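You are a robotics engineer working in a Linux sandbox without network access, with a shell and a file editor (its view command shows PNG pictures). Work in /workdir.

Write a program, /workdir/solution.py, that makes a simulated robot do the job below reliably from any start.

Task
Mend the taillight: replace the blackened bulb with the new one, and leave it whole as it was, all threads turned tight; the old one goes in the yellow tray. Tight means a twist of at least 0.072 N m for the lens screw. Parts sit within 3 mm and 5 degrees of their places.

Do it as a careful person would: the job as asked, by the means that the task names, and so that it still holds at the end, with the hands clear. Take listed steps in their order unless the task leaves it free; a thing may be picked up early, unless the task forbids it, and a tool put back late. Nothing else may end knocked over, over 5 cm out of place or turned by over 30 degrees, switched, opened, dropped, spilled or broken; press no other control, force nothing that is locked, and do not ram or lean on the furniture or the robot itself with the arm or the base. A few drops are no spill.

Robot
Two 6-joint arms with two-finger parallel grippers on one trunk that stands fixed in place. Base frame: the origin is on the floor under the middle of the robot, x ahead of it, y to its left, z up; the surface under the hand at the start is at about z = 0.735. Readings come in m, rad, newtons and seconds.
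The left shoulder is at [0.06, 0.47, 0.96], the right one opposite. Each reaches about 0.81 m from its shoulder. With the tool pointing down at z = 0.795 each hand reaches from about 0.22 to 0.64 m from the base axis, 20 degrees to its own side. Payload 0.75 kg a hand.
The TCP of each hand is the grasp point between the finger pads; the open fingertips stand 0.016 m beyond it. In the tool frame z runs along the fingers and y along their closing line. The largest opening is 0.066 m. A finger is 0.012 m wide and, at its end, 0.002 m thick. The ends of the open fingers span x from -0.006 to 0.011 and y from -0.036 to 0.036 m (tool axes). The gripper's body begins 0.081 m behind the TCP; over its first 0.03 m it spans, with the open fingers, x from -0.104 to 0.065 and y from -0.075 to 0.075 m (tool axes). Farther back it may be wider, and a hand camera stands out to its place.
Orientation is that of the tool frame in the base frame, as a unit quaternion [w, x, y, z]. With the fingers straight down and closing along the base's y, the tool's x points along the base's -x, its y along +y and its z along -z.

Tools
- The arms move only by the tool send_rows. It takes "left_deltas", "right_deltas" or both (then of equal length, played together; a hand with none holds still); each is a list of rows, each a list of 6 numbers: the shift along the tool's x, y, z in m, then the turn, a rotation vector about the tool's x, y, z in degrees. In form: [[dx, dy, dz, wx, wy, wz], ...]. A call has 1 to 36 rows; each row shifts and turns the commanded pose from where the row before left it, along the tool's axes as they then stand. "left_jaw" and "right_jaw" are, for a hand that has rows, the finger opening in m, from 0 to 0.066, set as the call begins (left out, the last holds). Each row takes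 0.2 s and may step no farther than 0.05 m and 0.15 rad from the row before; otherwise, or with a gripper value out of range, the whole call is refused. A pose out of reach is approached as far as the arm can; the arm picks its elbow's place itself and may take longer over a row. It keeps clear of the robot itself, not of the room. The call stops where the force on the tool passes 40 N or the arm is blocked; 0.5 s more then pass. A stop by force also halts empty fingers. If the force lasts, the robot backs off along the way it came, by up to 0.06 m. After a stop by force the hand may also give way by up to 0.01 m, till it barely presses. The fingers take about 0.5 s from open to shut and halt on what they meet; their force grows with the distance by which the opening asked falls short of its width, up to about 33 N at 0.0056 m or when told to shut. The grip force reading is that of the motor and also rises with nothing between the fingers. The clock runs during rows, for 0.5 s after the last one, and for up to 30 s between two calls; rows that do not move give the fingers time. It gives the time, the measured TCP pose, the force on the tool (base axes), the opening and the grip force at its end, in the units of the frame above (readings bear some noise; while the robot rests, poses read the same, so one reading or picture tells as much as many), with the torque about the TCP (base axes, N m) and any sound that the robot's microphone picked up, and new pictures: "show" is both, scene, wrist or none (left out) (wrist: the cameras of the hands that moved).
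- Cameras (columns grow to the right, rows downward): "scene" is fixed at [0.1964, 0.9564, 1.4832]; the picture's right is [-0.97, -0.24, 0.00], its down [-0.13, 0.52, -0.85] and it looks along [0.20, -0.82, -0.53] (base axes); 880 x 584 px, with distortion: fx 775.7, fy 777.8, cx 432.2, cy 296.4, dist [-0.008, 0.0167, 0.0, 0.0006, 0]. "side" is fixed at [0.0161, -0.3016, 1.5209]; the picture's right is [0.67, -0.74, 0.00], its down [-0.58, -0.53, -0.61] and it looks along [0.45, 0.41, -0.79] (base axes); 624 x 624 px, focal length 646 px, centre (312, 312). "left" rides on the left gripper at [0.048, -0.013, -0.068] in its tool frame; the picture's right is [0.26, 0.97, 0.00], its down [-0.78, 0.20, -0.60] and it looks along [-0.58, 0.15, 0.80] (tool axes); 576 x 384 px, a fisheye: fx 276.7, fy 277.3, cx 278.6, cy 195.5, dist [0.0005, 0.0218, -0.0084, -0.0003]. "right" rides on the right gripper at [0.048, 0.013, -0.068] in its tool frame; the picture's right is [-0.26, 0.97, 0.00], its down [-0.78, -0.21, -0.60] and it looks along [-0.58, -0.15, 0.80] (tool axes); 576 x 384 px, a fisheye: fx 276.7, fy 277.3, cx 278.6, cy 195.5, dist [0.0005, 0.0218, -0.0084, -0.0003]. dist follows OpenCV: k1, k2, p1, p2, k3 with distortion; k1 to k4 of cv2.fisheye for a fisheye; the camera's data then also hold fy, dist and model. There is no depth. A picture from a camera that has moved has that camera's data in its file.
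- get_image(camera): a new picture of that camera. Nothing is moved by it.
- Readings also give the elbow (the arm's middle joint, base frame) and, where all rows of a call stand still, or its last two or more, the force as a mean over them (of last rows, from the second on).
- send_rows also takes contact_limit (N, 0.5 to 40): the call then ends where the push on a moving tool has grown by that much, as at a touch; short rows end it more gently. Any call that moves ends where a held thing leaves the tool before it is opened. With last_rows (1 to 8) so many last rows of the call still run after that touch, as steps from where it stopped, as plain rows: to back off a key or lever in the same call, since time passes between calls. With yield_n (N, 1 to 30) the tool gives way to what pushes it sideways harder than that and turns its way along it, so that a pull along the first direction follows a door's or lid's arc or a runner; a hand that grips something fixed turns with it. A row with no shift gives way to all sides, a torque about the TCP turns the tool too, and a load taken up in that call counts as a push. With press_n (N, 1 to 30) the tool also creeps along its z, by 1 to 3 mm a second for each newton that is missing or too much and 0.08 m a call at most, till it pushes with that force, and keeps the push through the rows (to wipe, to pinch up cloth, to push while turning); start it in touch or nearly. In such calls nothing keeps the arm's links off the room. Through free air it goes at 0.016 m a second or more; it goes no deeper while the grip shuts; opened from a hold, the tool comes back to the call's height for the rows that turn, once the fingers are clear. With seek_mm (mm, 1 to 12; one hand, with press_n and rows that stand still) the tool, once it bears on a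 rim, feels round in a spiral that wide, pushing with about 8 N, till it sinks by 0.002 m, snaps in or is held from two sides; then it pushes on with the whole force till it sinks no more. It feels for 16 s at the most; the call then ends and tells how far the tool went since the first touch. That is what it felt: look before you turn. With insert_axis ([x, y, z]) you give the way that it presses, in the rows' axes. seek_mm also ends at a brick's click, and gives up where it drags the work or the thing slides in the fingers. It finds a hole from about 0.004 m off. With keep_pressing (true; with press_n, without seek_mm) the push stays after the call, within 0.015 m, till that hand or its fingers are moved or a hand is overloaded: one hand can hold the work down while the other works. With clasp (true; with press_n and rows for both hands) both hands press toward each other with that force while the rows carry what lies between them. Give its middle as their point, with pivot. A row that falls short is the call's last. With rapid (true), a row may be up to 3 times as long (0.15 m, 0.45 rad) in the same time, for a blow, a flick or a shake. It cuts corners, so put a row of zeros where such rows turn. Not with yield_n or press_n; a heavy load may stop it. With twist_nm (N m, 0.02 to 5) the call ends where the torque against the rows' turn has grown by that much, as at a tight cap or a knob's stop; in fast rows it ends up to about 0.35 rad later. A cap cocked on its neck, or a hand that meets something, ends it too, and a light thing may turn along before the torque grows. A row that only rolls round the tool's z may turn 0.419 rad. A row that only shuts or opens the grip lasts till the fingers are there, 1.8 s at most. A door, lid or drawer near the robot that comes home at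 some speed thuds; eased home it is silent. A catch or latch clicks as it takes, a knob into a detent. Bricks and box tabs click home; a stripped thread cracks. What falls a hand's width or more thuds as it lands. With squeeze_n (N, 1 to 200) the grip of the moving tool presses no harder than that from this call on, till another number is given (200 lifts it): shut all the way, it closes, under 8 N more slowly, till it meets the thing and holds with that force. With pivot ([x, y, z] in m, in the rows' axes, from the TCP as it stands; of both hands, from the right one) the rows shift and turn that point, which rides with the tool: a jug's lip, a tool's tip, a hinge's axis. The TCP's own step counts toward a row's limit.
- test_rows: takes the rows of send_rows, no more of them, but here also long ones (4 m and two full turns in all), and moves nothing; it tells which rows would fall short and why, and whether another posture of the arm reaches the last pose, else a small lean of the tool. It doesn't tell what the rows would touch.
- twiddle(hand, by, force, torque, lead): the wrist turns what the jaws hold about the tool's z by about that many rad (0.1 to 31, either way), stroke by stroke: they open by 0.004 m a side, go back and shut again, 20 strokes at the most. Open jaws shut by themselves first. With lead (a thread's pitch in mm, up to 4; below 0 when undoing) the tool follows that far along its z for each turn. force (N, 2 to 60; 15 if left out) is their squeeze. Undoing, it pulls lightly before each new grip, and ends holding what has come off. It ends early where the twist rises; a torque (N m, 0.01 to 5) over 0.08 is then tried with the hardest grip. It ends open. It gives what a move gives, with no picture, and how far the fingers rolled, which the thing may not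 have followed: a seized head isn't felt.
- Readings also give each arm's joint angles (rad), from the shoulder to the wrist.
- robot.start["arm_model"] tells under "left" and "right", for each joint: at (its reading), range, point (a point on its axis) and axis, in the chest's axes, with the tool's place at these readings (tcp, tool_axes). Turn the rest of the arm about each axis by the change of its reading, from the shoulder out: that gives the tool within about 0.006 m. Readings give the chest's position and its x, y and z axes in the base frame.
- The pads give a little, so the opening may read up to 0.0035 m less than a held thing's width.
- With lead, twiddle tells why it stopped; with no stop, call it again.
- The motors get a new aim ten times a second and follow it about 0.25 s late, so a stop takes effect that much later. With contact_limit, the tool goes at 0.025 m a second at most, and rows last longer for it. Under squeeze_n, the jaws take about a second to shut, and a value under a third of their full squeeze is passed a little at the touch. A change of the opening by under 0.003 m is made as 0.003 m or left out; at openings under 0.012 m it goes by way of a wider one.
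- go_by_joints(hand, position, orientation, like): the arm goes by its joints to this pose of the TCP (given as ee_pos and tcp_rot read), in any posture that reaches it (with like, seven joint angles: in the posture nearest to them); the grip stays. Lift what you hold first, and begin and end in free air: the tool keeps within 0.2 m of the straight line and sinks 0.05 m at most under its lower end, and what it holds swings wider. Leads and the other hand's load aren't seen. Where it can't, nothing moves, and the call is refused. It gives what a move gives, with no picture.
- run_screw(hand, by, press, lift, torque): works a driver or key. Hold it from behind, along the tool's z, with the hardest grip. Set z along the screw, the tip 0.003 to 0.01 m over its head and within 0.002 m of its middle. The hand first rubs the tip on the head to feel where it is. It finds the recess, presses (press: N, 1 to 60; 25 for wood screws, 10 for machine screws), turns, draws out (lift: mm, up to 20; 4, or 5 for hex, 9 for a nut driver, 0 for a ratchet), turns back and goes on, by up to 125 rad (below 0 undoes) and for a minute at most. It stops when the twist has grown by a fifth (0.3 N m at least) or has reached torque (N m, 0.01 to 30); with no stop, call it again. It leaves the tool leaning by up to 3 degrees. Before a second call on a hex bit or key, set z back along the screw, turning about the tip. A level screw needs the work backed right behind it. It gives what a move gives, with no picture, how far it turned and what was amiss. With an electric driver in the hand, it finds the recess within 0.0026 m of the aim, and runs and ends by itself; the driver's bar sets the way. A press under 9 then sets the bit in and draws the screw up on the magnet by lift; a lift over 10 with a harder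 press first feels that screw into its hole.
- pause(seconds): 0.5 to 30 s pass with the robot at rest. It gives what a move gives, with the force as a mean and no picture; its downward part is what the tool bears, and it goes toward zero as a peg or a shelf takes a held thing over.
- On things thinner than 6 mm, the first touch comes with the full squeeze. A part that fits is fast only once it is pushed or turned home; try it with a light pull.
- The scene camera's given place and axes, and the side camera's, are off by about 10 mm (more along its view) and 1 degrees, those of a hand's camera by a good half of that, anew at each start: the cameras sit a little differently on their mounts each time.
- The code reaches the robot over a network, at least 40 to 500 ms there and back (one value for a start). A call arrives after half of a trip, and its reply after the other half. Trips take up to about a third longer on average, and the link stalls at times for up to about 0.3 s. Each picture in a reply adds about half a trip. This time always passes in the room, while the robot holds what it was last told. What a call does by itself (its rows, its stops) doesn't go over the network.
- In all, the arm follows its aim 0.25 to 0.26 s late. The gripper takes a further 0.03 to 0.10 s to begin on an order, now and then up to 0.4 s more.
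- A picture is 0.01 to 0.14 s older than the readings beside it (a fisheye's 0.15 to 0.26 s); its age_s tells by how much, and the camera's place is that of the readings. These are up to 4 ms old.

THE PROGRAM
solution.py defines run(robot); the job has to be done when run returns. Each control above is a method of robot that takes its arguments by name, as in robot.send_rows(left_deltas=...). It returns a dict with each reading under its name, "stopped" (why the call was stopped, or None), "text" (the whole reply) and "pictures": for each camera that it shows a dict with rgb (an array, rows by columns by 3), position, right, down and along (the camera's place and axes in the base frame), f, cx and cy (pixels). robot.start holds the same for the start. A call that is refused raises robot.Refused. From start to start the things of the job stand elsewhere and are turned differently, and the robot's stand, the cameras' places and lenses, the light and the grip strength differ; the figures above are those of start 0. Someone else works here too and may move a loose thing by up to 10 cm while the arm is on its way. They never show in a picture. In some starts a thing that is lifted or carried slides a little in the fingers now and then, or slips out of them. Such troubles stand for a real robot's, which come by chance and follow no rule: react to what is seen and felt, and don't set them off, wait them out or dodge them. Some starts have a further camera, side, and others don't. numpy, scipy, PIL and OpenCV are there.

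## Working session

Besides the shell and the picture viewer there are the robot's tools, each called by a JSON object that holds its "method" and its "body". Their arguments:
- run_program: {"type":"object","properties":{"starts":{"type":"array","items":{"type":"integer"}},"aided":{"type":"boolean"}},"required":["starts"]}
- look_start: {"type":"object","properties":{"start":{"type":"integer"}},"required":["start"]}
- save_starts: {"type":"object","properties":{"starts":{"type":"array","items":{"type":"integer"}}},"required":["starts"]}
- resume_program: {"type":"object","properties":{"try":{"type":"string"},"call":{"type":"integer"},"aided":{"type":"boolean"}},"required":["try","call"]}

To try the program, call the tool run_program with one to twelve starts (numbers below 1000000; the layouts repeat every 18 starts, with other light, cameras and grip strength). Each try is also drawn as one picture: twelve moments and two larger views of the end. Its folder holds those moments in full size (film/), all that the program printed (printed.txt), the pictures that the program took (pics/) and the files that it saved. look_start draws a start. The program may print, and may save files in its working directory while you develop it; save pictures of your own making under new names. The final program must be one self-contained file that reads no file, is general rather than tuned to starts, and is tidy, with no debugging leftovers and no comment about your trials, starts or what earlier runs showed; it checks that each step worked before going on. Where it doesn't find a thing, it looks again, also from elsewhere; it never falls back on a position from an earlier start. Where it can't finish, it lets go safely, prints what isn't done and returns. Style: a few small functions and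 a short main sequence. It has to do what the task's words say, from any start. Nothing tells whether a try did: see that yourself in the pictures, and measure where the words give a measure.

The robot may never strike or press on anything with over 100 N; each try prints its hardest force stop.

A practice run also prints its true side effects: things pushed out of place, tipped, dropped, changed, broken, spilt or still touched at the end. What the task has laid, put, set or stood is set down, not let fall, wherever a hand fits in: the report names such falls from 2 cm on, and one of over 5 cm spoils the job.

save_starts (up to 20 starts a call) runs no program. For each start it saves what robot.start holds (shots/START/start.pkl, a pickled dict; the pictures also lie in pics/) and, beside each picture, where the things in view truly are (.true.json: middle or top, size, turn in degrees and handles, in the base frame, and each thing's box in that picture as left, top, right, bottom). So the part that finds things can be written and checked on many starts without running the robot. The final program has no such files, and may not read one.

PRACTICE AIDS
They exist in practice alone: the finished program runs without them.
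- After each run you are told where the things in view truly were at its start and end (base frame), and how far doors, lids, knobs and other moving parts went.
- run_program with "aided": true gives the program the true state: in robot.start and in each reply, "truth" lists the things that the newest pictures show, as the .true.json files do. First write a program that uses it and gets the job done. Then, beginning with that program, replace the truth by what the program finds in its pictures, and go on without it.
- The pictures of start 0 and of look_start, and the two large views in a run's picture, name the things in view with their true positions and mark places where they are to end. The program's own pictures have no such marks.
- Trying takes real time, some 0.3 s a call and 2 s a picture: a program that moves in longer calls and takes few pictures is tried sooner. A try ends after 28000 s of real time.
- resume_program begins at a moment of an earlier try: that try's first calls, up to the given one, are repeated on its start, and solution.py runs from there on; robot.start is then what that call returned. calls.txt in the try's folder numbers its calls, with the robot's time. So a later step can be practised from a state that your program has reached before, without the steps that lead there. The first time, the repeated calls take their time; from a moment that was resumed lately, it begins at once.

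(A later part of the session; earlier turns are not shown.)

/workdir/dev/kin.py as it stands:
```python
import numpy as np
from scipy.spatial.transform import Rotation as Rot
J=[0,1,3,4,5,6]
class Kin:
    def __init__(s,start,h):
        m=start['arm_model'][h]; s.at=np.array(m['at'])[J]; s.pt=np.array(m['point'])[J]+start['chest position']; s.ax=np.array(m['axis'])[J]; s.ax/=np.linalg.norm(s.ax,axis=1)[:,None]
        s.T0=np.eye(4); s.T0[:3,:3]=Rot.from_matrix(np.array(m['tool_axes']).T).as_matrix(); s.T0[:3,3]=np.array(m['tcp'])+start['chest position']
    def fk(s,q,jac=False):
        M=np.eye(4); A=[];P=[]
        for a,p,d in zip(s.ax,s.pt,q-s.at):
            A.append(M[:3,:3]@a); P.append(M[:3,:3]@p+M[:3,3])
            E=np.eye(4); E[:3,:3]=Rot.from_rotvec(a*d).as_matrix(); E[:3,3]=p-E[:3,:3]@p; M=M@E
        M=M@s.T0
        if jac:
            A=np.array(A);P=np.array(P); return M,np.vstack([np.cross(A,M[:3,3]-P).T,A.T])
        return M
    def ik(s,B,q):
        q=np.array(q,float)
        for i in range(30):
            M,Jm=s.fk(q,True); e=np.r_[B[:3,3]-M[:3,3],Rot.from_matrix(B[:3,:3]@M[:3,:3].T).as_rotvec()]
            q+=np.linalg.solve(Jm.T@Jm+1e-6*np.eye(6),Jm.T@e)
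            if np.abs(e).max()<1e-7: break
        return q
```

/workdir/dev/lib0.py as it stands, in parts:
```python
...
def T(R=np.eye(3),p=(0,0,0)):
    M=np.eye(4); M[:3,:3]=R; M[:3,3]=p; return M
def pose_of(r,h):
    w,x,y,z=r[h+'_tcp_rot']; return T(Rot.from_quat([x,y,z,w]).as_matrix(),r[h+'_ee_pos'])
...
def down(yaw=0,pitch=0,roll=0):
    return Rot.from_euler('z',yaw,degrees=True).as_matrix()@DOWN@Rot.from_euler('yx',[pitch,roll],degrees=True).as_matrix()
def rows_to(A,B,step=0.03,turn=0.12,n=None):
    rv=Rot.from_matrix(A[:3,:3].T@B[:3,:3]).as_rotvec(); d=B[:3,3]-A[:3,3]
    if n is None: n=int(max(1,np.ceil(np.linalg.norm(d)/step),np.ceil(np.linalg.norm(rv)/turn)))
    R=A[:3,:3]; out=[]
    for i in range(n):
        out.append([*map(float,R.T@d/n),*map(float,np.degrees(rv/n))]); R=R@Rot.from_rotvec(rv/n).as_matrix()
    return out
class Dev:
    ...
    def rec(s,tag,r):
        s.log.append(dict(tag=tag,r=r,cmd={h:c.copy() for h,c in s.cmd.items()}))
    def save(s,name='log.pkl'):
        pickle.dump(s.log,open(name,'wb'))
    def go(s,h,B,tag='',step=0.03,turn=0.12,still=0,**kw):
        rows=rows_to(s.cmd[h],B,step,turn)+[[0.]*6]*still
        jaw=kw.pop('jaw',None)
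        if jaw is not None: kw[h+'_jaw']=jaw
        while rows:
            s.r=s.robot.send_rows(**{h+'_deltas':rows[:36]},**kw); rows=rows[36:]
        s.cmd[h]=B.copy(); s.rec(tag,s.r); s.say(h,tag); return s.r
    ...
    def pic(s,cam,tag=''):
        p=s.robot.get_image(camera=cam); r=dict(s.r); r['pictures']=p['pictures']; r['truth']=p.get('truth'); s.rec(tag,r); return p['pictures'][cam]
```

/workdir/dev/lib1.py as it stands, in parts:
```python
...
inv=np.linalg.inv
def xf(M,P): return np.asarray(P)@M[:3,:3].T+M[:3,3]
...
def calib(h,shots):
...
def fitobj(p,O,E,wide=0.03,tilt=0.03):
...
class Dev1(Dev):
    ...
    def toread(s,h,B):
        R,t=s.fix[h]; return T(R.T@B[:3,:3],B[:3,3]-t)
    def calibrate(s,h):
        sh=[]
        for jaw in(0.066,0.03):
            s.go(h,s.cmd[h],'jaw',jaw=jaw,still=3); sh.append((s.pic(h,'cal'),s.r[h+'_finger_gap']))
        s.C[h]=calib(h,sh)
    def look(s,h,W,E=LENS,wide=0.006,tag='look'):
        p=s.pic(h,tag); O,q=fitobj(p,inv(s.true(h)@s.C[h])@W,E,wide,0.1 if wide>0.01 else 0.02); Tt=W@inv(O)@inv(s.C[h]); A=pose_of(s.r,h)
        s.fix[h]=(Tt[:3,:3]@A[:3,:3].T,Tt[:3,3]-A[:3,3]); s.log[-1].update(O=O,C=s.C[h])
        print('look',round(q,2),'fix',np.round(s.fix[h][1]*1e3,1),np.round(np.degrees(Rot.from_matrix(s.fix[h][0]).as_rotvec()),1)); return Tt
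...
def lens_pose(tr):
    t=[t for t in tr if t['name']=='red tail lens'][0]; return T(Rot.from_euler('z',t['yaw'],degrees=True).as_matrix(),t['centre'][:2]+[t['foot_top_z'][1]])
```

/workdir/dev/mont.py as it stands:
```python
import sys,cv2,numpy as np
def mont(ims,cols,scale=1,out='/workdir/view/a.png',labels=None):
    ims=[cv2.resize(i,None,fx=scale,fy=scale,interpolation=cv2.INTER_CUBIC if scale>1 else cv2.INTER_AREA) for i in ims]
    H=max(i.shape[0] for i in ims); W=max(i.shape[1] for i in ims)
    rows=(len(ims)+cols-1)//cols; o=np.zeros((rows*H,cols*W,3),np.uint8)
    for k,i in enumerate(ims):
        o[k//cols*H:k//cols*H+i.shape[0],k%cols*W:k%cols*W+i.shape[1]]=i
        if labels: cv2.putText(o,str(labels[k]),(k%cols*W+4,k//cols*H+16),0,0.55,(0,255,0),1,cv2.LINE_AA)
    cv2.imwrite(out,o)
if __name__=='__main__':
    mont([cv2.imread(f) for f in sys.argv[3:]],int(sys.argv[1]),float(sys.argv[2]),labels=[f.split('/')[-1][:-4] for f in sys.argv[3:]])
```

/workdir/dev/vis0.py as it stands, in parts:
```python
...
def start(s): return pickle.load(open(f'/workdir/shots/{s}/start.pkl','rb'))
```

View /workdir/view/a.png

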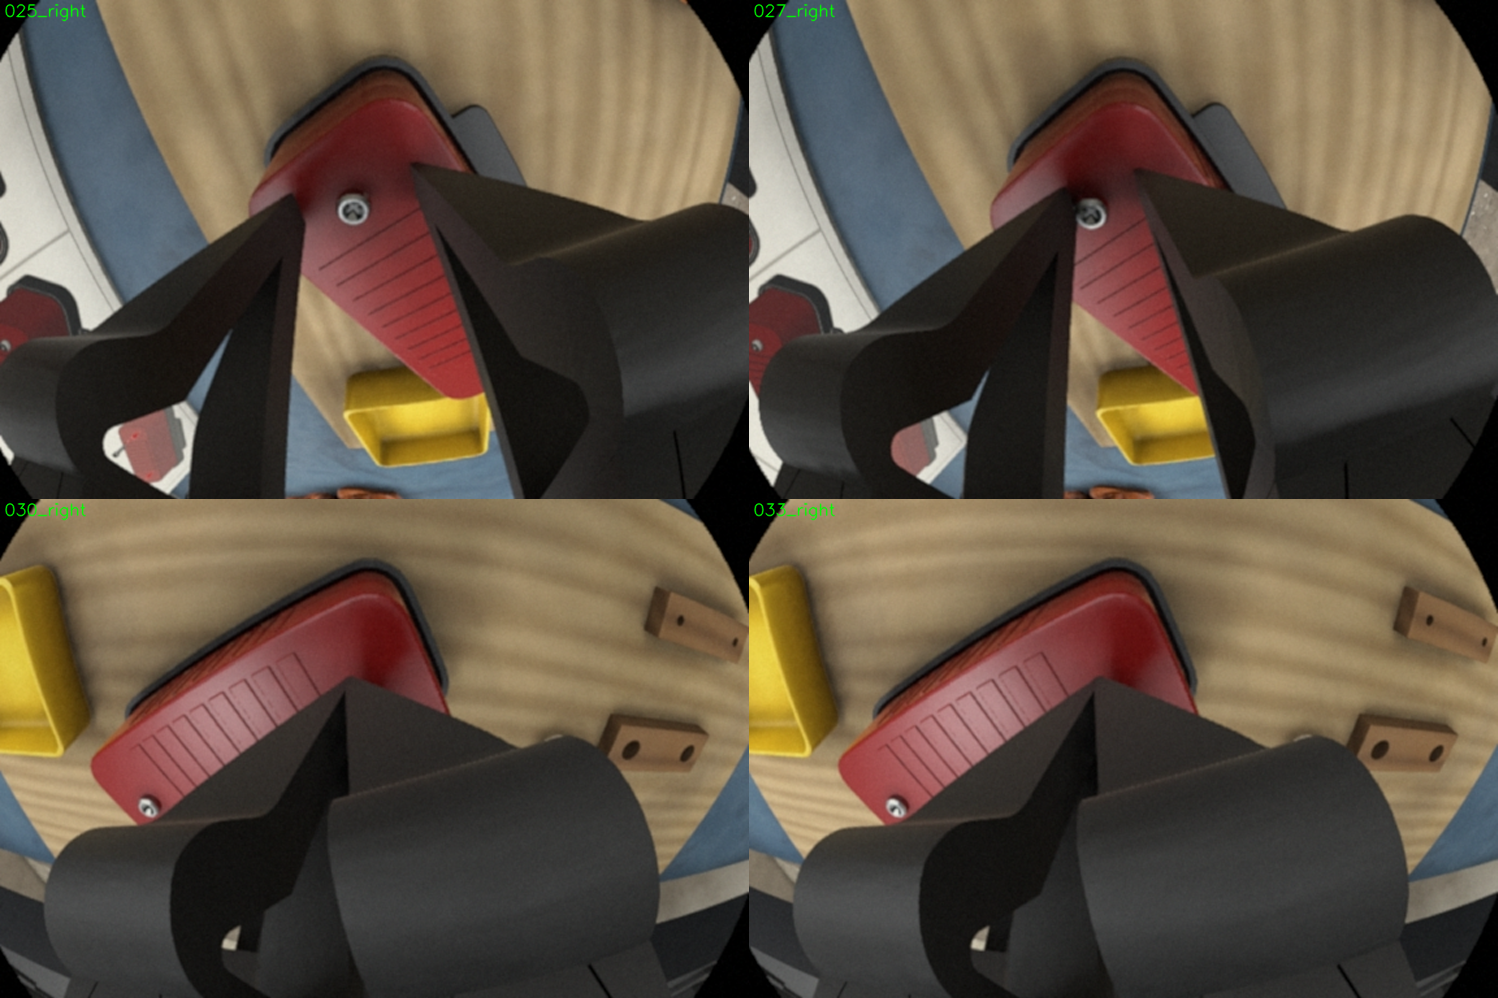

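```bash
cd /workdir
cat > dev/e5.py <<'EOF'
def shake(d,h,K,B,amps,hold,band,still=2):
    q=K.ik(B,np.array(d.r[h+'_joint angles'])[J]); rows=[]; A=d.cmd[h]; B0=K.fk(q)
    for k,a in enumerate(list(amps)+[0]):
        N=B@inv(B0)@K.fk(q+band*a*(-1)**k); rows+=rows_to(A,N)+[[0.]*6]*(hold if a else still); A=N
    d.r=d.robot.send_rows(**{h+'_deltas':rows}); d.cmd[h]=B.copy(); d.rec('shake',d.r)
def run(robot):
    d=Dev1(robot); h='right'; K=Kin(robot.start,h); d.say=lambda *a:None
    band=np.array([0.003,0.014,-0.011,0.006,0.006,0.004])
    dirs=[(0,0,1),(0,0,-1),(1,1,0),(-1,-1,0),(1,-1,0.3),(-1,1,-0.3)]
    for P in ([0.36,-0.10,0.86],):
      P=np.array(P); B=T(down(90),P); d.go(h,B)
      for name,amps,hold in [('lin1',np.linspace(1.8,0.4,14),0),('lin2',np.linspace(1.5,0.5,8),1),('lin3',np.linspace(2.5,0.5,20),0),('lin4',np.linspace(1.2,0.3,12),1),('none',[],0)]:
        E=[];Q=[]
        for v in dirs:
            d.go(h,T(down(90),P+0.025*np.array(v))); d.go(h,B); shake(d,h,K,B,amps,hold,band,2 if len(amps) else 20); E.append(pose_of(d.r,h)[:3,3]-P)
            q=np.array(d.r[h+'_joint angles'])[J]; Q.append(q-K.ik(B,q))
        d.r=robot.pause(seconds=6); e=pose_of(d.r,h)[:3,3]-P
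        print(name,'mean',np.round(np.mean(E,0)*1e3,1),'sd',np.round(np.std(E,0)*1e3,2),'creep',np.round((e-E[-1])*1e3,1),'q',np.round(np.mean(Q,0)*1e3,1),np.round(np.std(Q,0)*1e3,1))
    d.save()
EOF
cat dev/lib0.py dev/lib1.py dev/kin.py dev/e5.py > solution.py
```

```text
(no output)
```

{"method": "run_program", "body": {"starts": [4,11], "aided": true}}

```text
start 4: the program ran to its end; ended at 248 s after 96 calls; force stops 0; side effects: none; picture: runs/007_start4/film.png
truly, at the start (base frame, m): taillight body middle [0.385, -0.029, 0.767], turned -68.0 degrees; red tail lens middle [0.391, -0.026, 0.773], turned -68.0 degrees; new bulb middle [0.359, -0.168, 0.754], turned -135.0 degrees; lens screw middle [0.373, 0.016, 0.787], turned -68.0 degrees; lens screw middle [0.409, -0.069, 0.787], turned -68.0 degrees; yellow tray top [0.414, 0.129, 0.749], turned -90.0 degrees; orange cross screwdriver middle [0.263, -0.21, 0.76], turned -90.0 degrees; taillight parts board middle [0.354, -0.07, 0.746], turned -90.0 degrees; yellow tray middle [0.414, 0.129, 0.76], turned -90.0 degrees; taillight leaflet middle [0.685, -0.028, 0.868], turned -104.0 degrees
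truly, at the end (base frame, m): taillight body middle [0.385, -0.029, 0.767], turned -68.0 degrees; red tail lens middle [0.391, -0.026, 0.773], turned -68.0 degrees; new bulb middle [0.359, -0.168, 0.754], turned -135.0 degrees; lens screw middle [0.373, 0.016, 0.787], turned -68.0 degrees; lens screw middle [0.409, -0.069, 0.787], turned -68.0 degrees; yellow tray top [0.414, 0.129, 0.749], turned -90.0 degrees; taillight parts board middle [0.354, -0.07, 0.746], turned -90.0 degrees; orange cross screwdriver middle [0.263, -0.21, 0.76], turned -90.0 degrees; yellow tray middle [0.414, 0.129, 0.76], turned -90.0 degrees; taillight leaflet middle [0.685, -0.028, 0.868], turned -104.0 degrees
lin1 mean [ 0.6 -0.6 -4.5] sd [0.38 0.4  1.05] creep [-0.2 -0.1  0.1] q [-1.6  8.9  0.2 -1.6 -3.   1.3] [0.4 3.5 1.8 2.5 2.1 2.7]
lin2 mean [ 1.  -1.1 -4.1] sd [0.56 0.7  0.83] creep [0.5 0.4 0.6] q [-2.4  7.6  0.5 -1.8 -3.9 -1.4] [1.  1.7 2.5 1.1 1.4 2.8]
lin3 mean [ 0.3  0.3 -4. ] sd [0.76 0.44 0.82] creep [0.5 0.4 0.7] q [ 0.1  9.9 -3.2 -0.9 -2.2  2.1] [2.  2.1 1.9 1.1 2.7 2.5]
lin4 mean [-0.2  1.  -2.9] sd [0.55 0.66 1.41] creep [0.3 0.4 0.7] q [ 2.2  7.9 -3.5 -1.6 -1.   4.1] [0.7 2.2 2.5 2.1 2.9 2.2]
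none mean [-0.5  0.1 -2.5] sd [1.23 1.23 5.74] creep [-0.4 -0.4  0.7] q [ 1.9  3.3  2.  -1.6 -3.2  3.8] [ 0.9 13.4  7.   0.4  3.5  2.9]

start 11: the program ran to its end; ended at 282 s after 96 calls; force stops 0; side effects: none; picture: runs/007_start11/film.png
truly, at the start (base frame, m): taillight body middle [0.358, -0.022, 0.767], turned -68.0 degrees; red tail lens middle [0.364, -0.02, 0.773], turned -68.0 degrees; new bulb middle [0.265, -0.055, 0.754], turned -92.0 degrees; lens screw middle [0.347, 0.023, 0.787], turned -68.0 degrees; lens screw middle [0.381, -0.063, 0.787], turned -68.0 degrees; yellow tray top [0.39, 0.152, 0.749], turned -93.0 degrees; yellow tray middle [0.39, 0.152, 0.76], turned -93.0 degrees; orange cross screwdriver middle [0.224, -0.181, 0.76], turned -93.0 degrees; taillight parts board middle [0.321, -0.045, 0.746], turned -93.0 degrees; taillight leaflet middle [0.672, -0.089, 0.868], turned -99.0 degrees; orange work shirt middle [0.539, 0.445, 0.781], its own corners (two of the hem, then the upper outer ends) [[0.499, 0.485, 0.737], [0.433, 0.41, 0.737], [0.555, 0.385, 0.736], [0.463, 0.551, 0.736]], the middle of its top edge [0.54, 0.447, 0.737], 12% lying open
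truly, at the end (base frame, m): taillight body middle [0.358, -0.022, 0.767], turned -68.0 degrees; red tail lens middle [0.364, -0.02, 0.773], turned -68.0 degrees; new bulb middle [0.265, -0.055, 0.754], turned -92.0 degrees; lens screw middle [0.347, 0.023, 0.787], turned -68.0 degrees; lens screw middle [0.381, -0.063, 0.787], turned -68.0 degrees; yellow tray top [0.39, 0.152, 0.749], turned -93.0 degrees; taillight parts board middle [0.321, -0.045, 0.746], turned -93.0 degrees; orange cross screwdriver middle [0.224, -0.181, 0.76], turned -93.0 degrees; yellow tray middle [0.39, 0.152, 0.76], turned -93.0 degrees; taillight leaflet middle [0.672, -0.089, 0.868], turned -99.0 degrees; orange work shirt middle [0.539, 0.445, 0.781], its own corners (two of the hem, then the upper outer ends) [[0.499, 0.485, 0.737], [0.433, 0.41, 0.737], [0.555, 0.385, 0.736], [0.463, 0.551, 0.736]], the middle of its top edge [0.54, 0.447, 0.737], 12% lying open
lin1 mean [-0.1 -1.3 -5.1] sd [0.38 1.11 1.97] creep [0.2 0.4 1.1] q [-0.4 10.2  0.8 -2.8 -0.9 -0.6] [1.5 3.4 1.7 1.2 4.2 2.8]
lin2 mean [ 0.7 -1.6 -5. ] sd [0.29 0.49 1.16] creep [0.1 0.  0.5] q [-1.4  9.4  1.8 -3.8 -2.9  0.2] [1.2 1.6 2.3 1.5 3.8 3. ]
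lin3 mean [ 0.4 -0.1 -4.2] sd [0.7  0.57 1.11] creep [0.2 0.1 0.3] q [ 0.3  9.7 -1.4 -3.3 -2.2  1.2] [1.2 2.9 3.9 2.  2.4 2.4]
lin4 mean [-0.5  0.2 -4.5] sd [0.54 0.43 0.41] creep [0.  0.2 0.5] q [ 2.3 10.9 -2.  -3.7 -0.4  3.2] [1.6 1.9 2.3 1.7 1.4 2.7]
none mean [-0.6  1.  -3.6] sd [1.09 1.17 5.67] creep [-0.1 -0.2  1.3] q [ 3.  10.7 -5.2 -1.8  2.   2.6] [ 1.5 13.   5.8  0.5  3.5  2.3]
```

```bash
cd /workdir
cat > dev/lib2.py <<'EOF'
BAND=np.array([0.003,0.014,-0.011,0.006,0.006,0.004])
def Rz(deg): return T(Rot.from_euler('z',deg,degrees=True).as_matrix())
class Dev2(Dev1):
    def __init__(s,robot):
        super().__init__(robot); s.K={h:Kin(START if 'arm_model' not in robot.start else robot.start,h) for h in('left','right')}; s.sag={h:np.array([0,0,-0.0045]) for h in s.K}; s.quiet=True
    def say(s,h,tag):
        if not s.quiet: super().say(h,tag)
    def q(s,h): return np.array(s.r[h+'_joint angles'])[J]
    def shake(s,h,B,**kw):
        K=s.K[h]; q=K.ik(B,s.q(h)); A=s.cmd[h]; B0=K.fk(q); rows=rows_to(A,B); A=B
        for k,a in enumerate(list(np.linspace(1.4,0.4,8))+[0]):
            N=B@inv(B0)@K.fk(q+BAND*a*(-1)**k); rows+=rows_to(A,N)+[[0.]*6]; A=N
        s.r=s.robot.send_rows(**{h+'_deltas':rows},**kw); s.cmd[h]=B.copy(); s.rec('shake',s.r)
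    def settle(s,h,B,n=2,tol=0.0007):
        B=s.toread(h,B)
        for i in range(n):
            s.shake(h,T(B[:3,:3],B[:3,3]-s.sag[h])); e=pose_of(s.r,h)[:3,3]-B[:3,3]; s.sag[h]=s.sag[h]+e*0.8
            print('  miss',np.round(e*1e3,1))
            if np.abs(e).max()<tol: break
    def roll(s,h,deg,dz=0,rate=23.5,**kw):
        n=int(np.ceil(abs(deg)/rate)); jaw=kw.pop('jaw',None)
        if jaw is not None: kw[h+'_jaw']=jaw
        s.r=s.robot.send_rows(**{h+'_deltas':[[0,0,dz/n,0,0,deg/n]]*n},**kw); s.cmd[h]=s.cmd[h]@T(p=[0,0,dz])@Rz(deg); s.rec('roll',s.r)
    def jaw(s,h,gap,n=1,**kw):
        s.r=s.robot.send_rows(**{h+'_deltas':[[0.]*6]*n,h+'_jaw':gap},**kw); s.rec('jaw',s.r)
    def st(s,h,tag=''):
        r=s.r; print(tag,'t',r['clock'],'p',r[h+'_ee_pos'],'q6',r[h+'_joint angles'][6],'F',r[h+'_ft_force'],'Mz',r[h+'_moment'][2],'gap',r[h+'_finger_gap'],r[h+'_grip_force'],r['stopped'] or '',[l for l in r['text'].split('\n') if not l.startswith(('left','right','chest','clock'))] or '')
    def tr(s,cam='scene',names=('screw','body')):
        s.pic(cam); print('      ',[(t['name'][:6],t['centre'],t['yaw'],t['tilt']) for t in s.log[-1]['r']['truth'] if any(n in t['name'] for n in names) and 'driver' not in t['name']])
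EOF
cat > dev/e6.py <<'EOF'
def run(robot):
    d=Dev2(robot); h='right'; W=lens_pose(robot.start['truth']); s=xf(W,[0.046,0,0])
    d.go('left',T(down(0),[0.28,0.33,1.0]),'park')
    d.go(h,T(down(0),[0.24,-0.12,0.86]),'c'); d.calibrate(h)
    d.go(h,T(down(-110),s+[0,0,0.07]),'over',jaw=0.04,still=3); d.look(h,W,wide=0.03); print(d.q(h))
    d.settle(h,T(down(-110),s+[0,0,0.03])); d.look(h,W)
    d.settle(h,T(down(-110),s+[0,0,0.024])); print(d.look(h,W)[:3,3]-s)
    d.jaw(h,0.02)
    d.settle(h,T(down(-110),s+[0,0,0.018]),1); d.pic(h); d.st(h)
    for i in range(8):
        d.jaw(h,0.0,2); d.st(h,'shut')
        if i==0:
            for k in range(4): d.roll(h,-10); d.st(h,'  r')
            d.roll(h,-260)
        else: d.roll(h,-300)
        d.st(h,'rolled')
        d.jaw(h,0.018,2); d.roll(h,300); d.st(h,'back'); d.tr(h)
    d.save()
EOF
cat dev/lib0.py dev/lib1.py dev/kin.py dev/lib2.py dev/e6.py > solution.py
```

```text
(no output)
```

{"method": "run_program", "body": {"starts": [6], "aided": true}}

```text
start 6: the program ran to its end; ended at 130 s after 61 calls; force stops 0; side effects: none; picture: runs/008_start6/film.png
truly, at the start (base frame, m): taillight body middle [0.351, -0.014, 0.767], turned -103.0 degrees; red tail lens middle [0.358, -0.015, 0.773], turned -103.0 degrees; new bulb middle [0.322, -0.201, 0.754], turned -106.0 degrees; lens screw middle [0.368, 0.029, 0.787], turned -103.0 degrees; lens screw middle [0.347, -0.06, 0.787], turned -103.0 degrees; yellow tray top [0.379, 0.145, 0.749], turned -85.0 degrees; orange cross screwdriver middle [0.26, -0.208, 0.76], turned -85.0 degrees; taillight parts board middle [0.337, -0.06, 0.746], turned -85.0 degrees; yellow tray middle [0.379, 0.145, 0.76], turned -85.0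 degrees; taillight leaflet middle [0.669, -0.072, 0.868], turned -107.0 degrees
truly, at the end (base frame, m): taillight body middle [0.351, -0.014, 0.767], turned -103.0 degrees; red tail lens middle [0.358, -0.015, 0.773], turned -103.0 degrees; new bulb middle [0.322, -0.201, 0.754], turned -106.0 degrees; lens screw middle [0.368, 0.029, 0.787], turned -103.0 degrees; lens screw middle [0.347, -0.06, 0.787], turned -103.0 degrees; yellow tray top [0.379, 0.145, 0.749], turned -85.0 degrees; taillight parts board middle [0.337, -0.06, 0.746], turned -85.0 degrees; orange cross screwdriver middle [0.26, -0.208, 0.76], turned -85.0 degrees; yellow tray middle [0.379, 0.145, 0.76], turned -85.0 degrees; taillight leaflet middle [0.669, -0.072, 0.868], turned -107.0 degrees; orange work shirt middle [0.539, 0.445, 0.781], its own corners (two of the hem, then the upper outer ends) [[0.499, 0.485, 0.737], [0.433, 0.411, 0.737], [0.555, 0.385, 0.736], [0.463, 0.552, 0.736]], the middle of its top edge [0.54, 0.447, 0.737], 12% lying open
9, 5.6, -0.1] Mz -0.02 gap 0.0 26.2  
rolled t 72.2 p [0.3483, -0.0495, 0.8157] q6 -2.423 F [1.1, 0.9, -0.6] Mz 0.02 gap 0.0 26.0  
back t 77.1 p [0.3486, -0.0485, 0.8173] q6 2.796 F [0.3, 0.8, -0.2] Mz -0.01 gap 0.0181 0.0  
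       [('tailli', [0.351, -0.014, 0.767], -103.0, 0), ('lens s', [0.368, 0.029, 0.787], -103.0, 0), ('lens s', [0.347, -0.06, 0.787], -103.0, 0)]
shut t 79.2 p [0.3488, -0.049, 0.8164] q6 2.801 F [1.9, 4.4, 0.0] Mz -0.04 gap 0.0 26.4  
rolled t 82.7 p [0.3486, -0.0491, 0.8172] q6 -2.424 F [-1.8, -3.0, 0.3] Mz 0.0 gap 0.0 25.6  
back t 87.6 p [0.3484, -0.049, 0.8173] q6 2.796 F [1.0, 0.9, 0.6] Mz 0.02 gap 0.0181 0.1  
       [('tailli', [0.351, -0.014, 0.767], -103.0, 0), ('lens s', [0.368, 0.029, 0.787], -103.0, 0), ('lens s', [0.347, -0.06, 0.787], -103.0, 0)]
shut t 89.7 p [0.3488, -0.049, 0.8174] q6 2.81 F [1.0, 1.4, 0.7] Mz -0.02 gap 0.0 25.8  
rolled t 93.2 p [0.3486, -0.0488, 0.8172] q6 -2.423 F [1.8, 0.5, -0.4] Mz 0.05 gap 0.0 25.8  
back t 98.2 p [0.3489, -0.0484, 0.818] q6 2.8 F [-1.2, -2.6, -0.1] Mz -0.05 gap 0.0181 0.0  
       [('tailli', [0.351, -0.014, 0.767], -103.0, 0), ('lens s', [0.368, 0.029, 0.787], -103.0, 0), ('lens s', [0.347, -0.06, 0.787], -103.0, 0)]
shut t 100.0 p [0.3492, -0.0483, 0.8171] q6 2.808 F [2.1, 4.3, -0.2] Mz 0.0 gap 0.0 25.6  
rolled t 103.5 p [0.3484, -0.0495, 0.8171] q6 -2.423 F [0.3, 0.4, -0.8] Mz 0.0 gap 0.0 25.6  
back t 108.6 p [0.3479, -0.0493, 0.8167] q6 2.8 F [-2.0, -3.5, -0.2] Mz 0.02 gap 0.0181 0.2  
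       [('tailli', [0.351, -0.014, 0.767], -103.0, 0), ('lens s', [0.368, 0.029, 0.787], -103.0, 0), ('lens s', [0.347, -0.06, 0.787], -103.0, 0)]
shut t 110.6 p [0.348, -0.0491, 0.8168] q6 2.805 F [0.2, -2.6, -0.1] Mz 0.0 gap 0.0 25.6  
rolled t 114.1 p [0.3484, -0.0491, 0.817] q6 -2.421 F [-1.5, -3.0, 0.5] Mz -0.01 gap 0.0 25.7  
back t 119.1 p [0.3485, -0.0488, 0.817] q6 2.796 F [0.2, 1.0, -0.9] Mz 0.05 gap 0.0181 0.2  
       [('tailli', [0.351, -0.014, 0.767], -103.0, 0), ('lens s', [0.368, 0.029, 0.787], -103.0, 0), ('lens s', [0.347, -0.06, 0.787], -103.0, 0)]
shut t 120.9 p [0.3479, -0.0494, 0.817] q6 2.803 F [-1.7, -1.7, -0.3] Mz 0.0 gap 0.0 25.5  
rolled t 124.4 p [0.3491, -0.0488, 0.8178] q6 -2.423 F [0.3, 0.7, 0.6] Mz -0.04 gap 0.0 25.8  
back t 129.7 p [0.3483, -0.0495, 0.8171] q6 2.794 F [1.0, 1.1, -0.4] Mz -0.03 gap 0.0181 0.1  
       [('tailli', [0.351, -0.014, 0.767], -103.0, 0), ('lens s', [0.368, 0.029, 0.787], -103.0, 0), ('lens s', [0.347, -0.06, 0.787], -103.0, 0)]
```

```bash
cd /workdir; D=$(ls -d runs/*/ | tail -1); cut -c1-200 $D/printed.txt | head -50; python3 dev/mont.py 4 0.75 $(ls $D/pics/*_right.png | tail -9 | head -8)
```

```text
calib right [  7.794   -0.8229 -13.7397   8.      -1.4117   2.7316] 0.338955047038065
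look 0.62 fix [  2.1 -12.5  -8. ] [ 0.9  7.4 -6.1]
[ 0.963  0.602  1.337 -0.003  1.197  2.876]
  miss [1.6 0.2 3.1]
  miss [-0.7 -1.  -1.9]
look 0.8 fix [ -0.8 -11.5  -3.9] [ 0.1  1.6 -6.7]
  miss [-1.3 -0.9 -1.4]
  miss [-0.1  0.8 -0.3]
look 0.86 fix [-0.  -9.5 -0.7] [ 0.1  2.1 -6.4]
[0.0007 0.0028 0.0269]
  miss [ 0.3 -0.1  1.6]
 t 41.5 p [0.348, -0.0504, 0.8153] q6 2.805 F [-2.0, -3.0, -0.1] Mz -0.03 gap 0.02 0.0  
shut t 43.5 p [0.3479, -0.0501, 0.8156] q6 2.805 F [-1.9, -1.0, -0.9] Mz 0.05 gap 0.0 25.7  
  r t 44.6 p [0.3482, -0.0497, 0.8157] q6 2.637 F [2.0, 1.9, 0.2] Mz 0.04 gap 0.0 25.8  
  r t 45.9 p [0.3483, -0.0493, 0.8169] q6 2.459 F [-1.4, -1.8, -1.0] Mz -0.01 gap 0.0 26.0  
  r t 46.9 p [0.3485, -0.0487, 0.817] q6 2.286 F [-0.4, 1.0, 0.1] Mz 0.0 gap 0.0 26.3  
  r t 48.0 p [0.3485, -0.0488, 0.817] q6 2.108 F [-2.3, -3.2, -0.9] Mz 0.01 gap 0.0 25.6  
rolled t 51.3 p [0.3489, -0.0492, 0.8165] q6 -2.424 F [-1.6, -0.1, -1.0] Mz -0.02 gap 0.0 26.3  
back t 56.1 p [0.349, -0.0487, 0.8171] q6 2.798 F [-2.3, -3.6, 0.2] Mz -0.02 gap 0.0181 0.2  
       [('tailli', [0.351, -0.014, 0.767], -103.0, 0), ('lens s', [0.368, 0.029, 0.787], -103.0, 0), ('lens s', [0.347, -0.06, 0.787], -103.0, 0)]
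shut t 58.1 p [0.3489, -0.0486, 0.8172] q6 2.803 F [-1.1, -1.4, -1.3] Mz 0.03 gap 0.0 25.5  
rolled t 61.6 p [0.3489, -0.0488, 0.8171] q6 -2.421 F [1.0, 1.2, 0.1] Mz 0.01 gap 0.0 25.7  
back t 66.6 p [0.3488, -0.0495, 0.8165] q6 2.803 F [2.7, 3.8, 1.0] Mz -0.05 gap 0.0181 0.0  
       [('tailli', [0.351, -0.014, 0.767], -103.0, 0), ('lens s', [0.368, 0.029, 0.787], -103.0, 0), ('lens s', [0.347, -0.06, 0.787], -103.0, 0)]
shut t 68.7 p [0.3483, -0.0493, 0.8154] q6 2.805 F [2.9, 5.6, -0.1] Mz -0.02 gap 0.0 26.2  
rolled t 72.2 p [0.3483, -0.0495, 0.8157] q6 -2.423 F [1.1, 0.9, -0.6] Mz 0.02 gap 0.0 26.0  
back t 77.1 p [0.3486, -0.0485, 0.8173] q6 2.796 F [0.3, 0.8, -0.2] Mz -0.01 gap 0.0181 0.0  
       [('tailli', [0.351, -0.014, 0.767], -103.0, 0), ('lens s', [0.368, 0.029, 0.787], -103.0, 0), ('lens s', [0.347, -0.06, 0.787], -103.0, 0)]
shut t 79.2 p [0.3488, -0.049, 0.8164] q6 2.801 F [1.9, 4.4, 0.0] Mz -0.04 gap 0.0 26.4  
rolled t 82.7 p [0.3486, -0.0491, 0.8172] q6 -2.424 F [-1.8, -3.0, 0.3] Mz 0.0 gap 0.0 25.6  
back t 87.6 p [0.3484, -0.049, 0.8173] q6 2.796 F [1.0, 0.9, 0.6] Mz 0.02 gap 0.0181 0.1  
       [('tailli', [0.351, -0.014, 0.767], -103.0, 0), ('lens s', [0.368, 0.029, 0.787], -103.0, 0), ('lens s', [0.347, -0.06, 0.787], -103.0, 0)]
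shut t 89.7 p [0.3488, -0.049, 0.8174] q6 2.81 F [1.0, 1.4, 0.7] Mz -0.02 gap 0.0 25.8  
rolled t 93.2 p [0.3486, -0.0488, 0.8172] q6 -2.423 F [1.8, 0.5, -0.4] Mz 0.05 gap 0.0 25.8  
back t 98.2 p [0.3489, -0.0484, 0.818] q6 2.8 F [-1.2, -2.6, -0.1] Mz -0.05 gap 0.0181 0.0  
       [('tailli', [0.351, -0.014, 0.767], -103.0, 0), ('lens s', [0.368, 0.029, 0.787], -103.0, 0), ('lens s', [0.347, -0.06, 0.787], -103.0, 0)]
shut t 100.0 p [0.3492, -0.0483, 0.8171] q6 2.808 F [2.1, 4.3, -0.2] Mz 0.0 gap 0.0 25.6  
rolled t 103.5 p [0.3484, -0.0495, 0.8171] q6 -2.423 F [0.3, 0.4, -0.8] Mz 0.0 gap 0.0 25.6  
back t 108.6 p [0.3479, -0.0493, 0.8167] q6 2.8 F [-2.0, -3.5, -0.2] Mz 0.02 gap 0.0181 0.2  
       [('tailli', [0.351, -0.014, 0.767], -103.0, 0), ('lens s', [0.368, 0.029, 0.787], -103.0, 0), ('lens s', [0.347, -0.06, 0.787], -103.0, 0)]
shut t 110.6 p [0.348, -0.0491, 0.8168] q6 2.805 F [0.2, -2.6, -0.1] Mz 0.0 gap 0.0 25.6  
rolled t 114.1 p [0.3484, -0.0491, 0.817] q6 -2.421 F [-1.5, -3.0, 0.5] Mz -0.01 gap 0.0 25.7  
back t 119.1 p [0.3485, -0.0488, 0.817] q6 2.796 F [0.2, 1.0, -0.9] Mz 0.05 gap 0.0181 0.2  
       [('tailli', [0.351, -0.014, 0.767], -103.0, 0), ('lens s', [0.368, 0.029, 0.787], -103.0, 0), ('lens s', [0.347, -0.06, 0.787], -103.0, 0)]
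shut t 120.9 p [0.3479, -0.0494, 0.817] q6 2.803 F [-1.7, -1.7, -0.3] Mz 0.0 gap 0.0 25.5  
rolled t 124.4 p [0.3491, -0.0488, 0.8178] q6 -2.423 F [0.3, 0.7, 0.6] Mz -0.04 gap 0.0 25.8  
back t 129.7 p [0.3483, -0.0495, 0.8171] q6 2.794 F [1.0, 1.1, -0.4] Mz -0.03 gap 0.0181 0.1  
       [('tailli', [0.351, -0.014, 0.767], -103.0, 0), ('lens s', [0.368, 0.029, 0.787], -103.0, 0), ('lens s', [0.347, -0.06, 0.787], -103.0, 0)]
```

```bash
cd /workdir; sed -n 12,22p runs/008_start6/calls.txt | tr '\n' ';'; cat > dev/e7.py <<'EOF'
START=pickle.load(open('/workdir/shots/6/start.pkl','rb'))
def run(robot):
    print('arm_model' in robot.start)
    d=Dev2(robot); h='right'; d.cmd[h][2,3]+=0.003
    d.go(h,T(p=[0,0,-0.008])@d.cmd[h],still=3); d.st(h,'down')
    for i in range(7):
        d.jaw(h,0.0,1); d.st(h,'shut')
        if i==0:
            for k in range(4): d.roll(h,-10); d.st(h,'  r')
            d.roll(h,-260)
        else: d.roll(h,-300)
        d.st(h,'rolled')
        d.jaw(h,0.018,1); d.roll(h,300); d.tr(h)
    d.save()
EOF
cat dev/lib0.py dev/lib1.py dev/kin.py dev/lib2.py dev/e7.py > solution.py
```

```text
12 30.2 s send_rows;13 34.9 s send_rows;14 35.3 s get_image;15 36.8 s send_rows;16 41.5 s send_rows;17 41.9 s get_image;18 43.5 s send_rows;19 44.6 s send_rows;20 45.9 s send_rows;21 46.9 s send_rows;22 48.0 s send_rows;
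```

{"method": "resume_program", "body": {"try": "008_start6", "call": 17, "aided": true}}

```text
start 6: the program ran to its end; ended at 120 s after 40 calls; force stops 0; side effects: tail lens is still touched; picture: runs/009_start6/film.png
truly, at the start (base frame, m): taillight body middle [0.351, -0.014, 0.767], turned -103.0 degrees; red tail lens middle [0.358, -0.015, 0.773], turned -103.0 degrees; new bulb middle [0.322, -0.201, 0.754], turned -106.0 degrees; lens screw middle [0.368, 0.029, 0.787], turned -103.0 degrees; lens screw middle [0.347, -0.06, 0.787], turned -103.0 degrees; yellow tray top [0.379, 0.145, 0.749], turned -85.0 degrees; orange cross screwdriver middle [0.26, -0.208, 0.76], turned -85.0 degrees; taillight parts board middle [0.337, -0.06, 0.746], turned -85.0 degrees; yellow tray middle [0.379, 0.145, 0.76], turned -85.0 degrees; taillight leaflet middle [0.669, -0.072, 0.868], turned -107.0 degrees
truly, at the end (base frame, m): taillight body middle [0.354, -0.048, 0.767], turned -106.0 degrees; red tail lens middle [0.36, -0.05, 0.773], turned -106.0 degrees; new bulb middle [0.322, -0.201, 0.754], turned -106.0 degrees; lens screw middle [0.373, -0.006, 0.787], turned -106.0 degrees; lens screw middle [0.347, -0.094, 0.787], turned -106.0 degrees; yellow tray top [0.379, 0.145, 0.749], turned -85.0 degrees; taillight parts board middle [0.337, -0.06, 0.746], turned -85.0 degrees; orange cross screwdriver middle [0.26, -0.208, 0.76], turned -85.0 degrees; yellow tray middle [0.379, 0.145, 0.76], turned -85.0 degrees; taillight leaflet middle [0.669, -0.072, 0.868], turned -107.0 degrees; orange work shirt middle [0.539, 0.445, 0.781], its own corners (two of the hem, then the upper outer ends) [[0.499, 0.485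, 0.737], [0.433, 0.411, 0.737], [0.555, 0.385, 0.736], [0.463, 0.552, 0.736]], the middle of its top edge [0.54, 0.447, 0.737], 12% lying open
76, 0.8138] q6 2.461 F [-2.9, -5.2, 1.2] Mz 0.01 gap 0.0 25.9  
  r t 48.4 p [0.3489, -0.0474, 0.8138] q6 2.285 F [-1.4, -1.9, 1.6] Mz -0.03 gap 0.0 26.2  
  r t 49.5 p [0.3488, -0.0476, 0.8139] q6 2.114 F [-4.9, -5.1, 2.1] Mz -0.02 gap 0.0 25.8  
rolled t 52.8 p [0.3489, -0.0465, 0.8135] q6 -2.429 F [-0.8, -1.7, 0.8] Mz 0.02 gap 0.0 25.9  
       [('tailli', [0.357, -0.026, 0.767], -97.0, 0), ('lens s', [0.369, 0.018, 0.787], -97.0, 0), ('lens s', [0.357, -0.073, 0.787], -97.0, 0)]
shut t 59.5 p [0.3485, -0.0478, 0.8113] q6 2.803 F [-1.4, -1.5, -0.5] Mz 0.01 gap 0.0 26.0  
rolled t 62.9 p [0.3486, -0.0477, 0.8115] q6 -2.423 F [-0.9, -1.9, 1.0] Mz 0.01 gap 0.0 25.7  
       [('tailli', [0.352, -0.029, 0.767], -101.0, 0), ('lens s', [0.367, 0.014, 0.787], -101.0, 0), ('lens s', [0.349, -0.076, 0.787], -101.0, 0)]
shut t 69.5 p [0.3493, -0.048, 0.8113] q6 2.805 F [1.4, 2.7, 0.5] Mz -0.03 gap 0.0 25.8  
rolled t 73.1 p [0.3488, -0.0478, 0.8114] q6 -2.424 F [0.6, 0.5, 2.0] Mz -0.03 gap 0.0 25.6  
       [('tailli', [0.352, -0.029, 0.767], -101.0, 0), ('lens s', [0.367, 0.014, 0.787], -101.0, 0), ('lens s', [0.349, -0.076, 0.787], -101.0, 0)]
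shut t 79.7 p [0.3488, -0.0475, 0.8113] q6 2.801 F [1.8, 3.2, 0.9] Mz 0.0 gap 0.0 26.1  
rolled t 83.2 p [0.3486, -0.0487, 0.8109] q6 -2.421 F [-0.3, 0.2, 0.3] Mz 0.0 gap 0.0 25.9  
       [('tailli', [0.352, -0.029, 0.767], -101.0, 0), ('lens s', [0.367, 0.014, 0.787], -101.0, 0), ('lens s', [0.349, -0.076, 0.787], -101.0, 0)]
shut t 89.8 p [0.3485, -0.0489, 0.8111] q6 2.806 F [-3.7, -5.8, -1.0] Mz -0.02 gap 0.0 26.4  
rolled t 93.3 p [0.3488, -0.0489, 0.8107] q6 -2.419 F [-2.3, -4.7, -0.7] Mz 0.0 gap 0.0 25.9  
       [('tailli', [0.352, -0.029, 0.767], -101.0, 0), ('lens s', [0.367, 0.014, 0.787], -101.0, 0), ('lens s', [0.349, -0.076, 0.787], -101.0, 0)]
shut t 99.9 p [0.3485, -0.0481, 0.8103] q6 2.803 F [-0.8, -1.2, 0.0] Mz 0.01 gap 0.0 25.8  
rolled t 103.5 p [0.3498, -0.0488, 0.8101] q6 -2.426 F [-1.0, -0.8, 0.7] Mz -0.03 gap 0.0 26.4  
       [('tailli', [0.354, -0.048, 0.767], -106.0, 0), ('lens s', [0.373, -0.005, 0.787], -106.0, 0), ('lens s', [0.348, -0.094, 0.787], -106.0, 0)]
shut t 110.5 p [0.3473, -0.0481, 0.8102] q6 2.806 F [-2.5, -4.7, 0.0] Mz -0.02 gap 0.0 25.7  
rolled t 114.0 p [0.3483, -0.048, 0.8102] q6 -2.428 F [-0.1, 0.1, -1.4] Mz -0.04 gap 0.0 25.8  
       [('tailli', [0.354, -0.048, 0.767], -106.0, 0), ('lens s', [0.373, -0.006, 0.787], -106.0, 0), ('lens s', [0.347, -0.094, 0.787], -106.0, 0)]
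```

```bash
cd /workdir; head -6 runs/009_start6/printed.txt; python3 - <<'EOF'
import sys; sys.path.insert(0,'dev')
from vis0 import *
import glob
f=sorted(glob.glob('runs/008_start6/pics/*_right.png'))[3:9]
mont([(255*(cv2.imread(x)[20:260,120:440]/255.)**0.7).astype(np.uint8) for x in f],3,1.6,labels=[x[-13:] for x in f])
EOF
```

```text
True
down t 43.7 p [0.3497, -0.0483, 0.8143] q6 2.805 F [-1.4, -1.8, 2.1] Mz -0.01 gap 0.02 0.1  
shut t 45.0 p [0.3493, -0.0474, 0.8141] q6 2.805 F [0.2, -0.7, 1.9] Mz 0.03 gap 0.0 25.9  
  r t 46.1 p [0.3494, -0.0478, 0.8138] q6 2.642 F [-3.3, -6.0, 1.5] Mz -0.02 gap 0.0 26.2  
  r t 47.2 p [0.3492, -0.0476, 0.8138] q6 2.461 F [-2.9, -5.2, 1.2] Mz 0.01 gap 0.0 25.9  
  r t 48.4 p [0.3489, -0.0474, 0.8138] q6 2.285 F [-1.4, -1.9, 1.6] Mz -0.03 gap 0.0 26.2  
```

View /workdir/view/a.png

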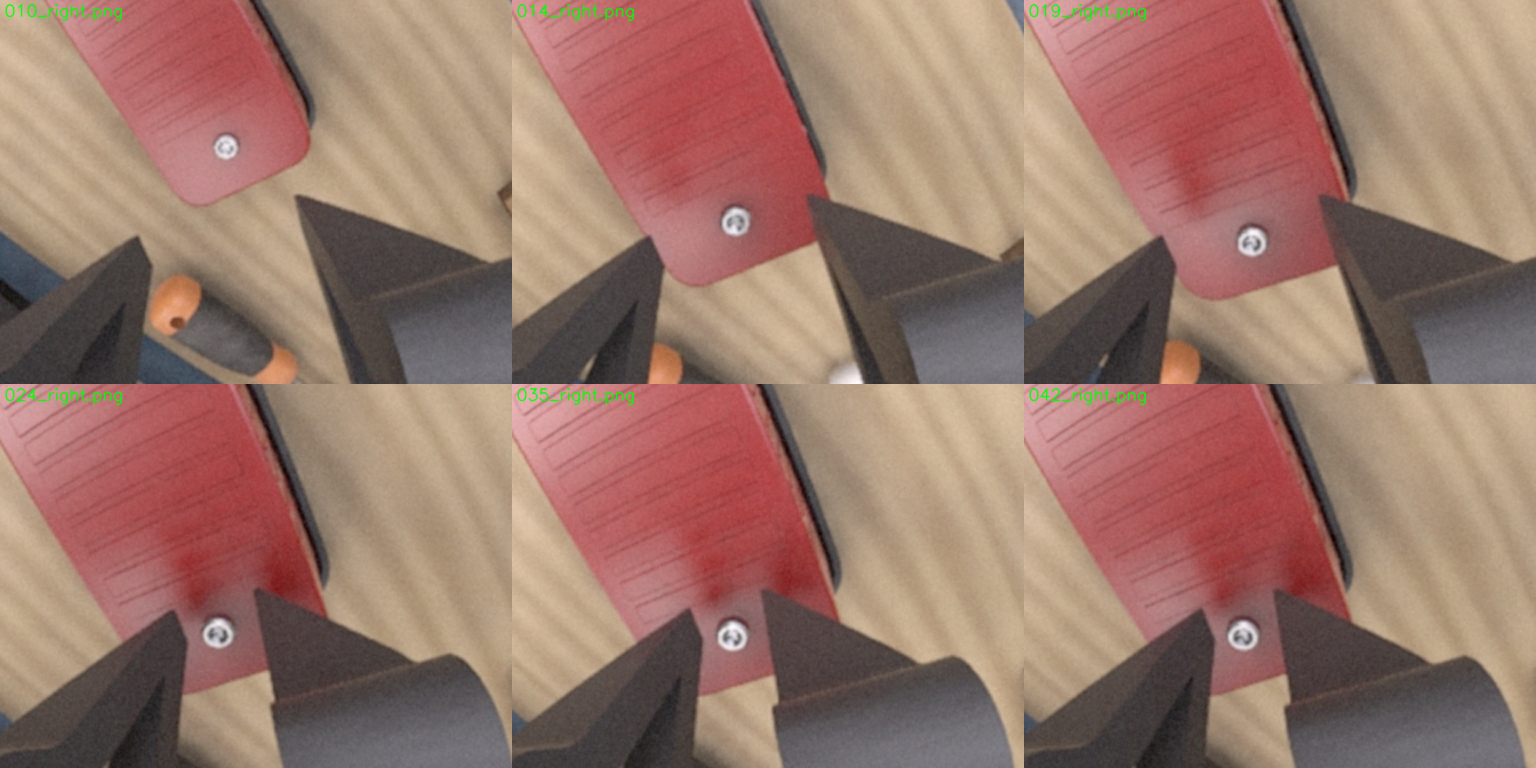

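```bash
cd /workdir; cat > dev/e7.py <<'EOF'
def run(robot):
    d=Dev2(robot); h='right'; d.cmd[h][2,3]+=0.003; d.pic(h)
    for i in range(7):
        d.go(h,T(p=[0,0,-0.003])@d.cmd[h],still=2); r=d.r; print('down',r[h+'_ee_pos'],r[h+'_joint angles'],r[h+'_mean force'])
    d.pic(h)
    for i in range(7):
        d.jaw(h,0.0,1); d.st(h,'shut')
        if i==0:
            for k in range(3): d.roll(h,-10); d.st(h,'  r')
            d.roll(h,-270)
        else: d.roll(h,-300)
        d.st(h,'rolled')
        if d.r[h+'_finger_gap']<0.002: break
        d.jaw(h,0.018,1); d.roll(h,300); d.tr(h,('screw',))
    d.save()
EOF
cat dev/lib0.py dev/lib1.py dev/kin.py dev/lib2.py dev/e7.py > solution.py
```

```text
(no output)
```

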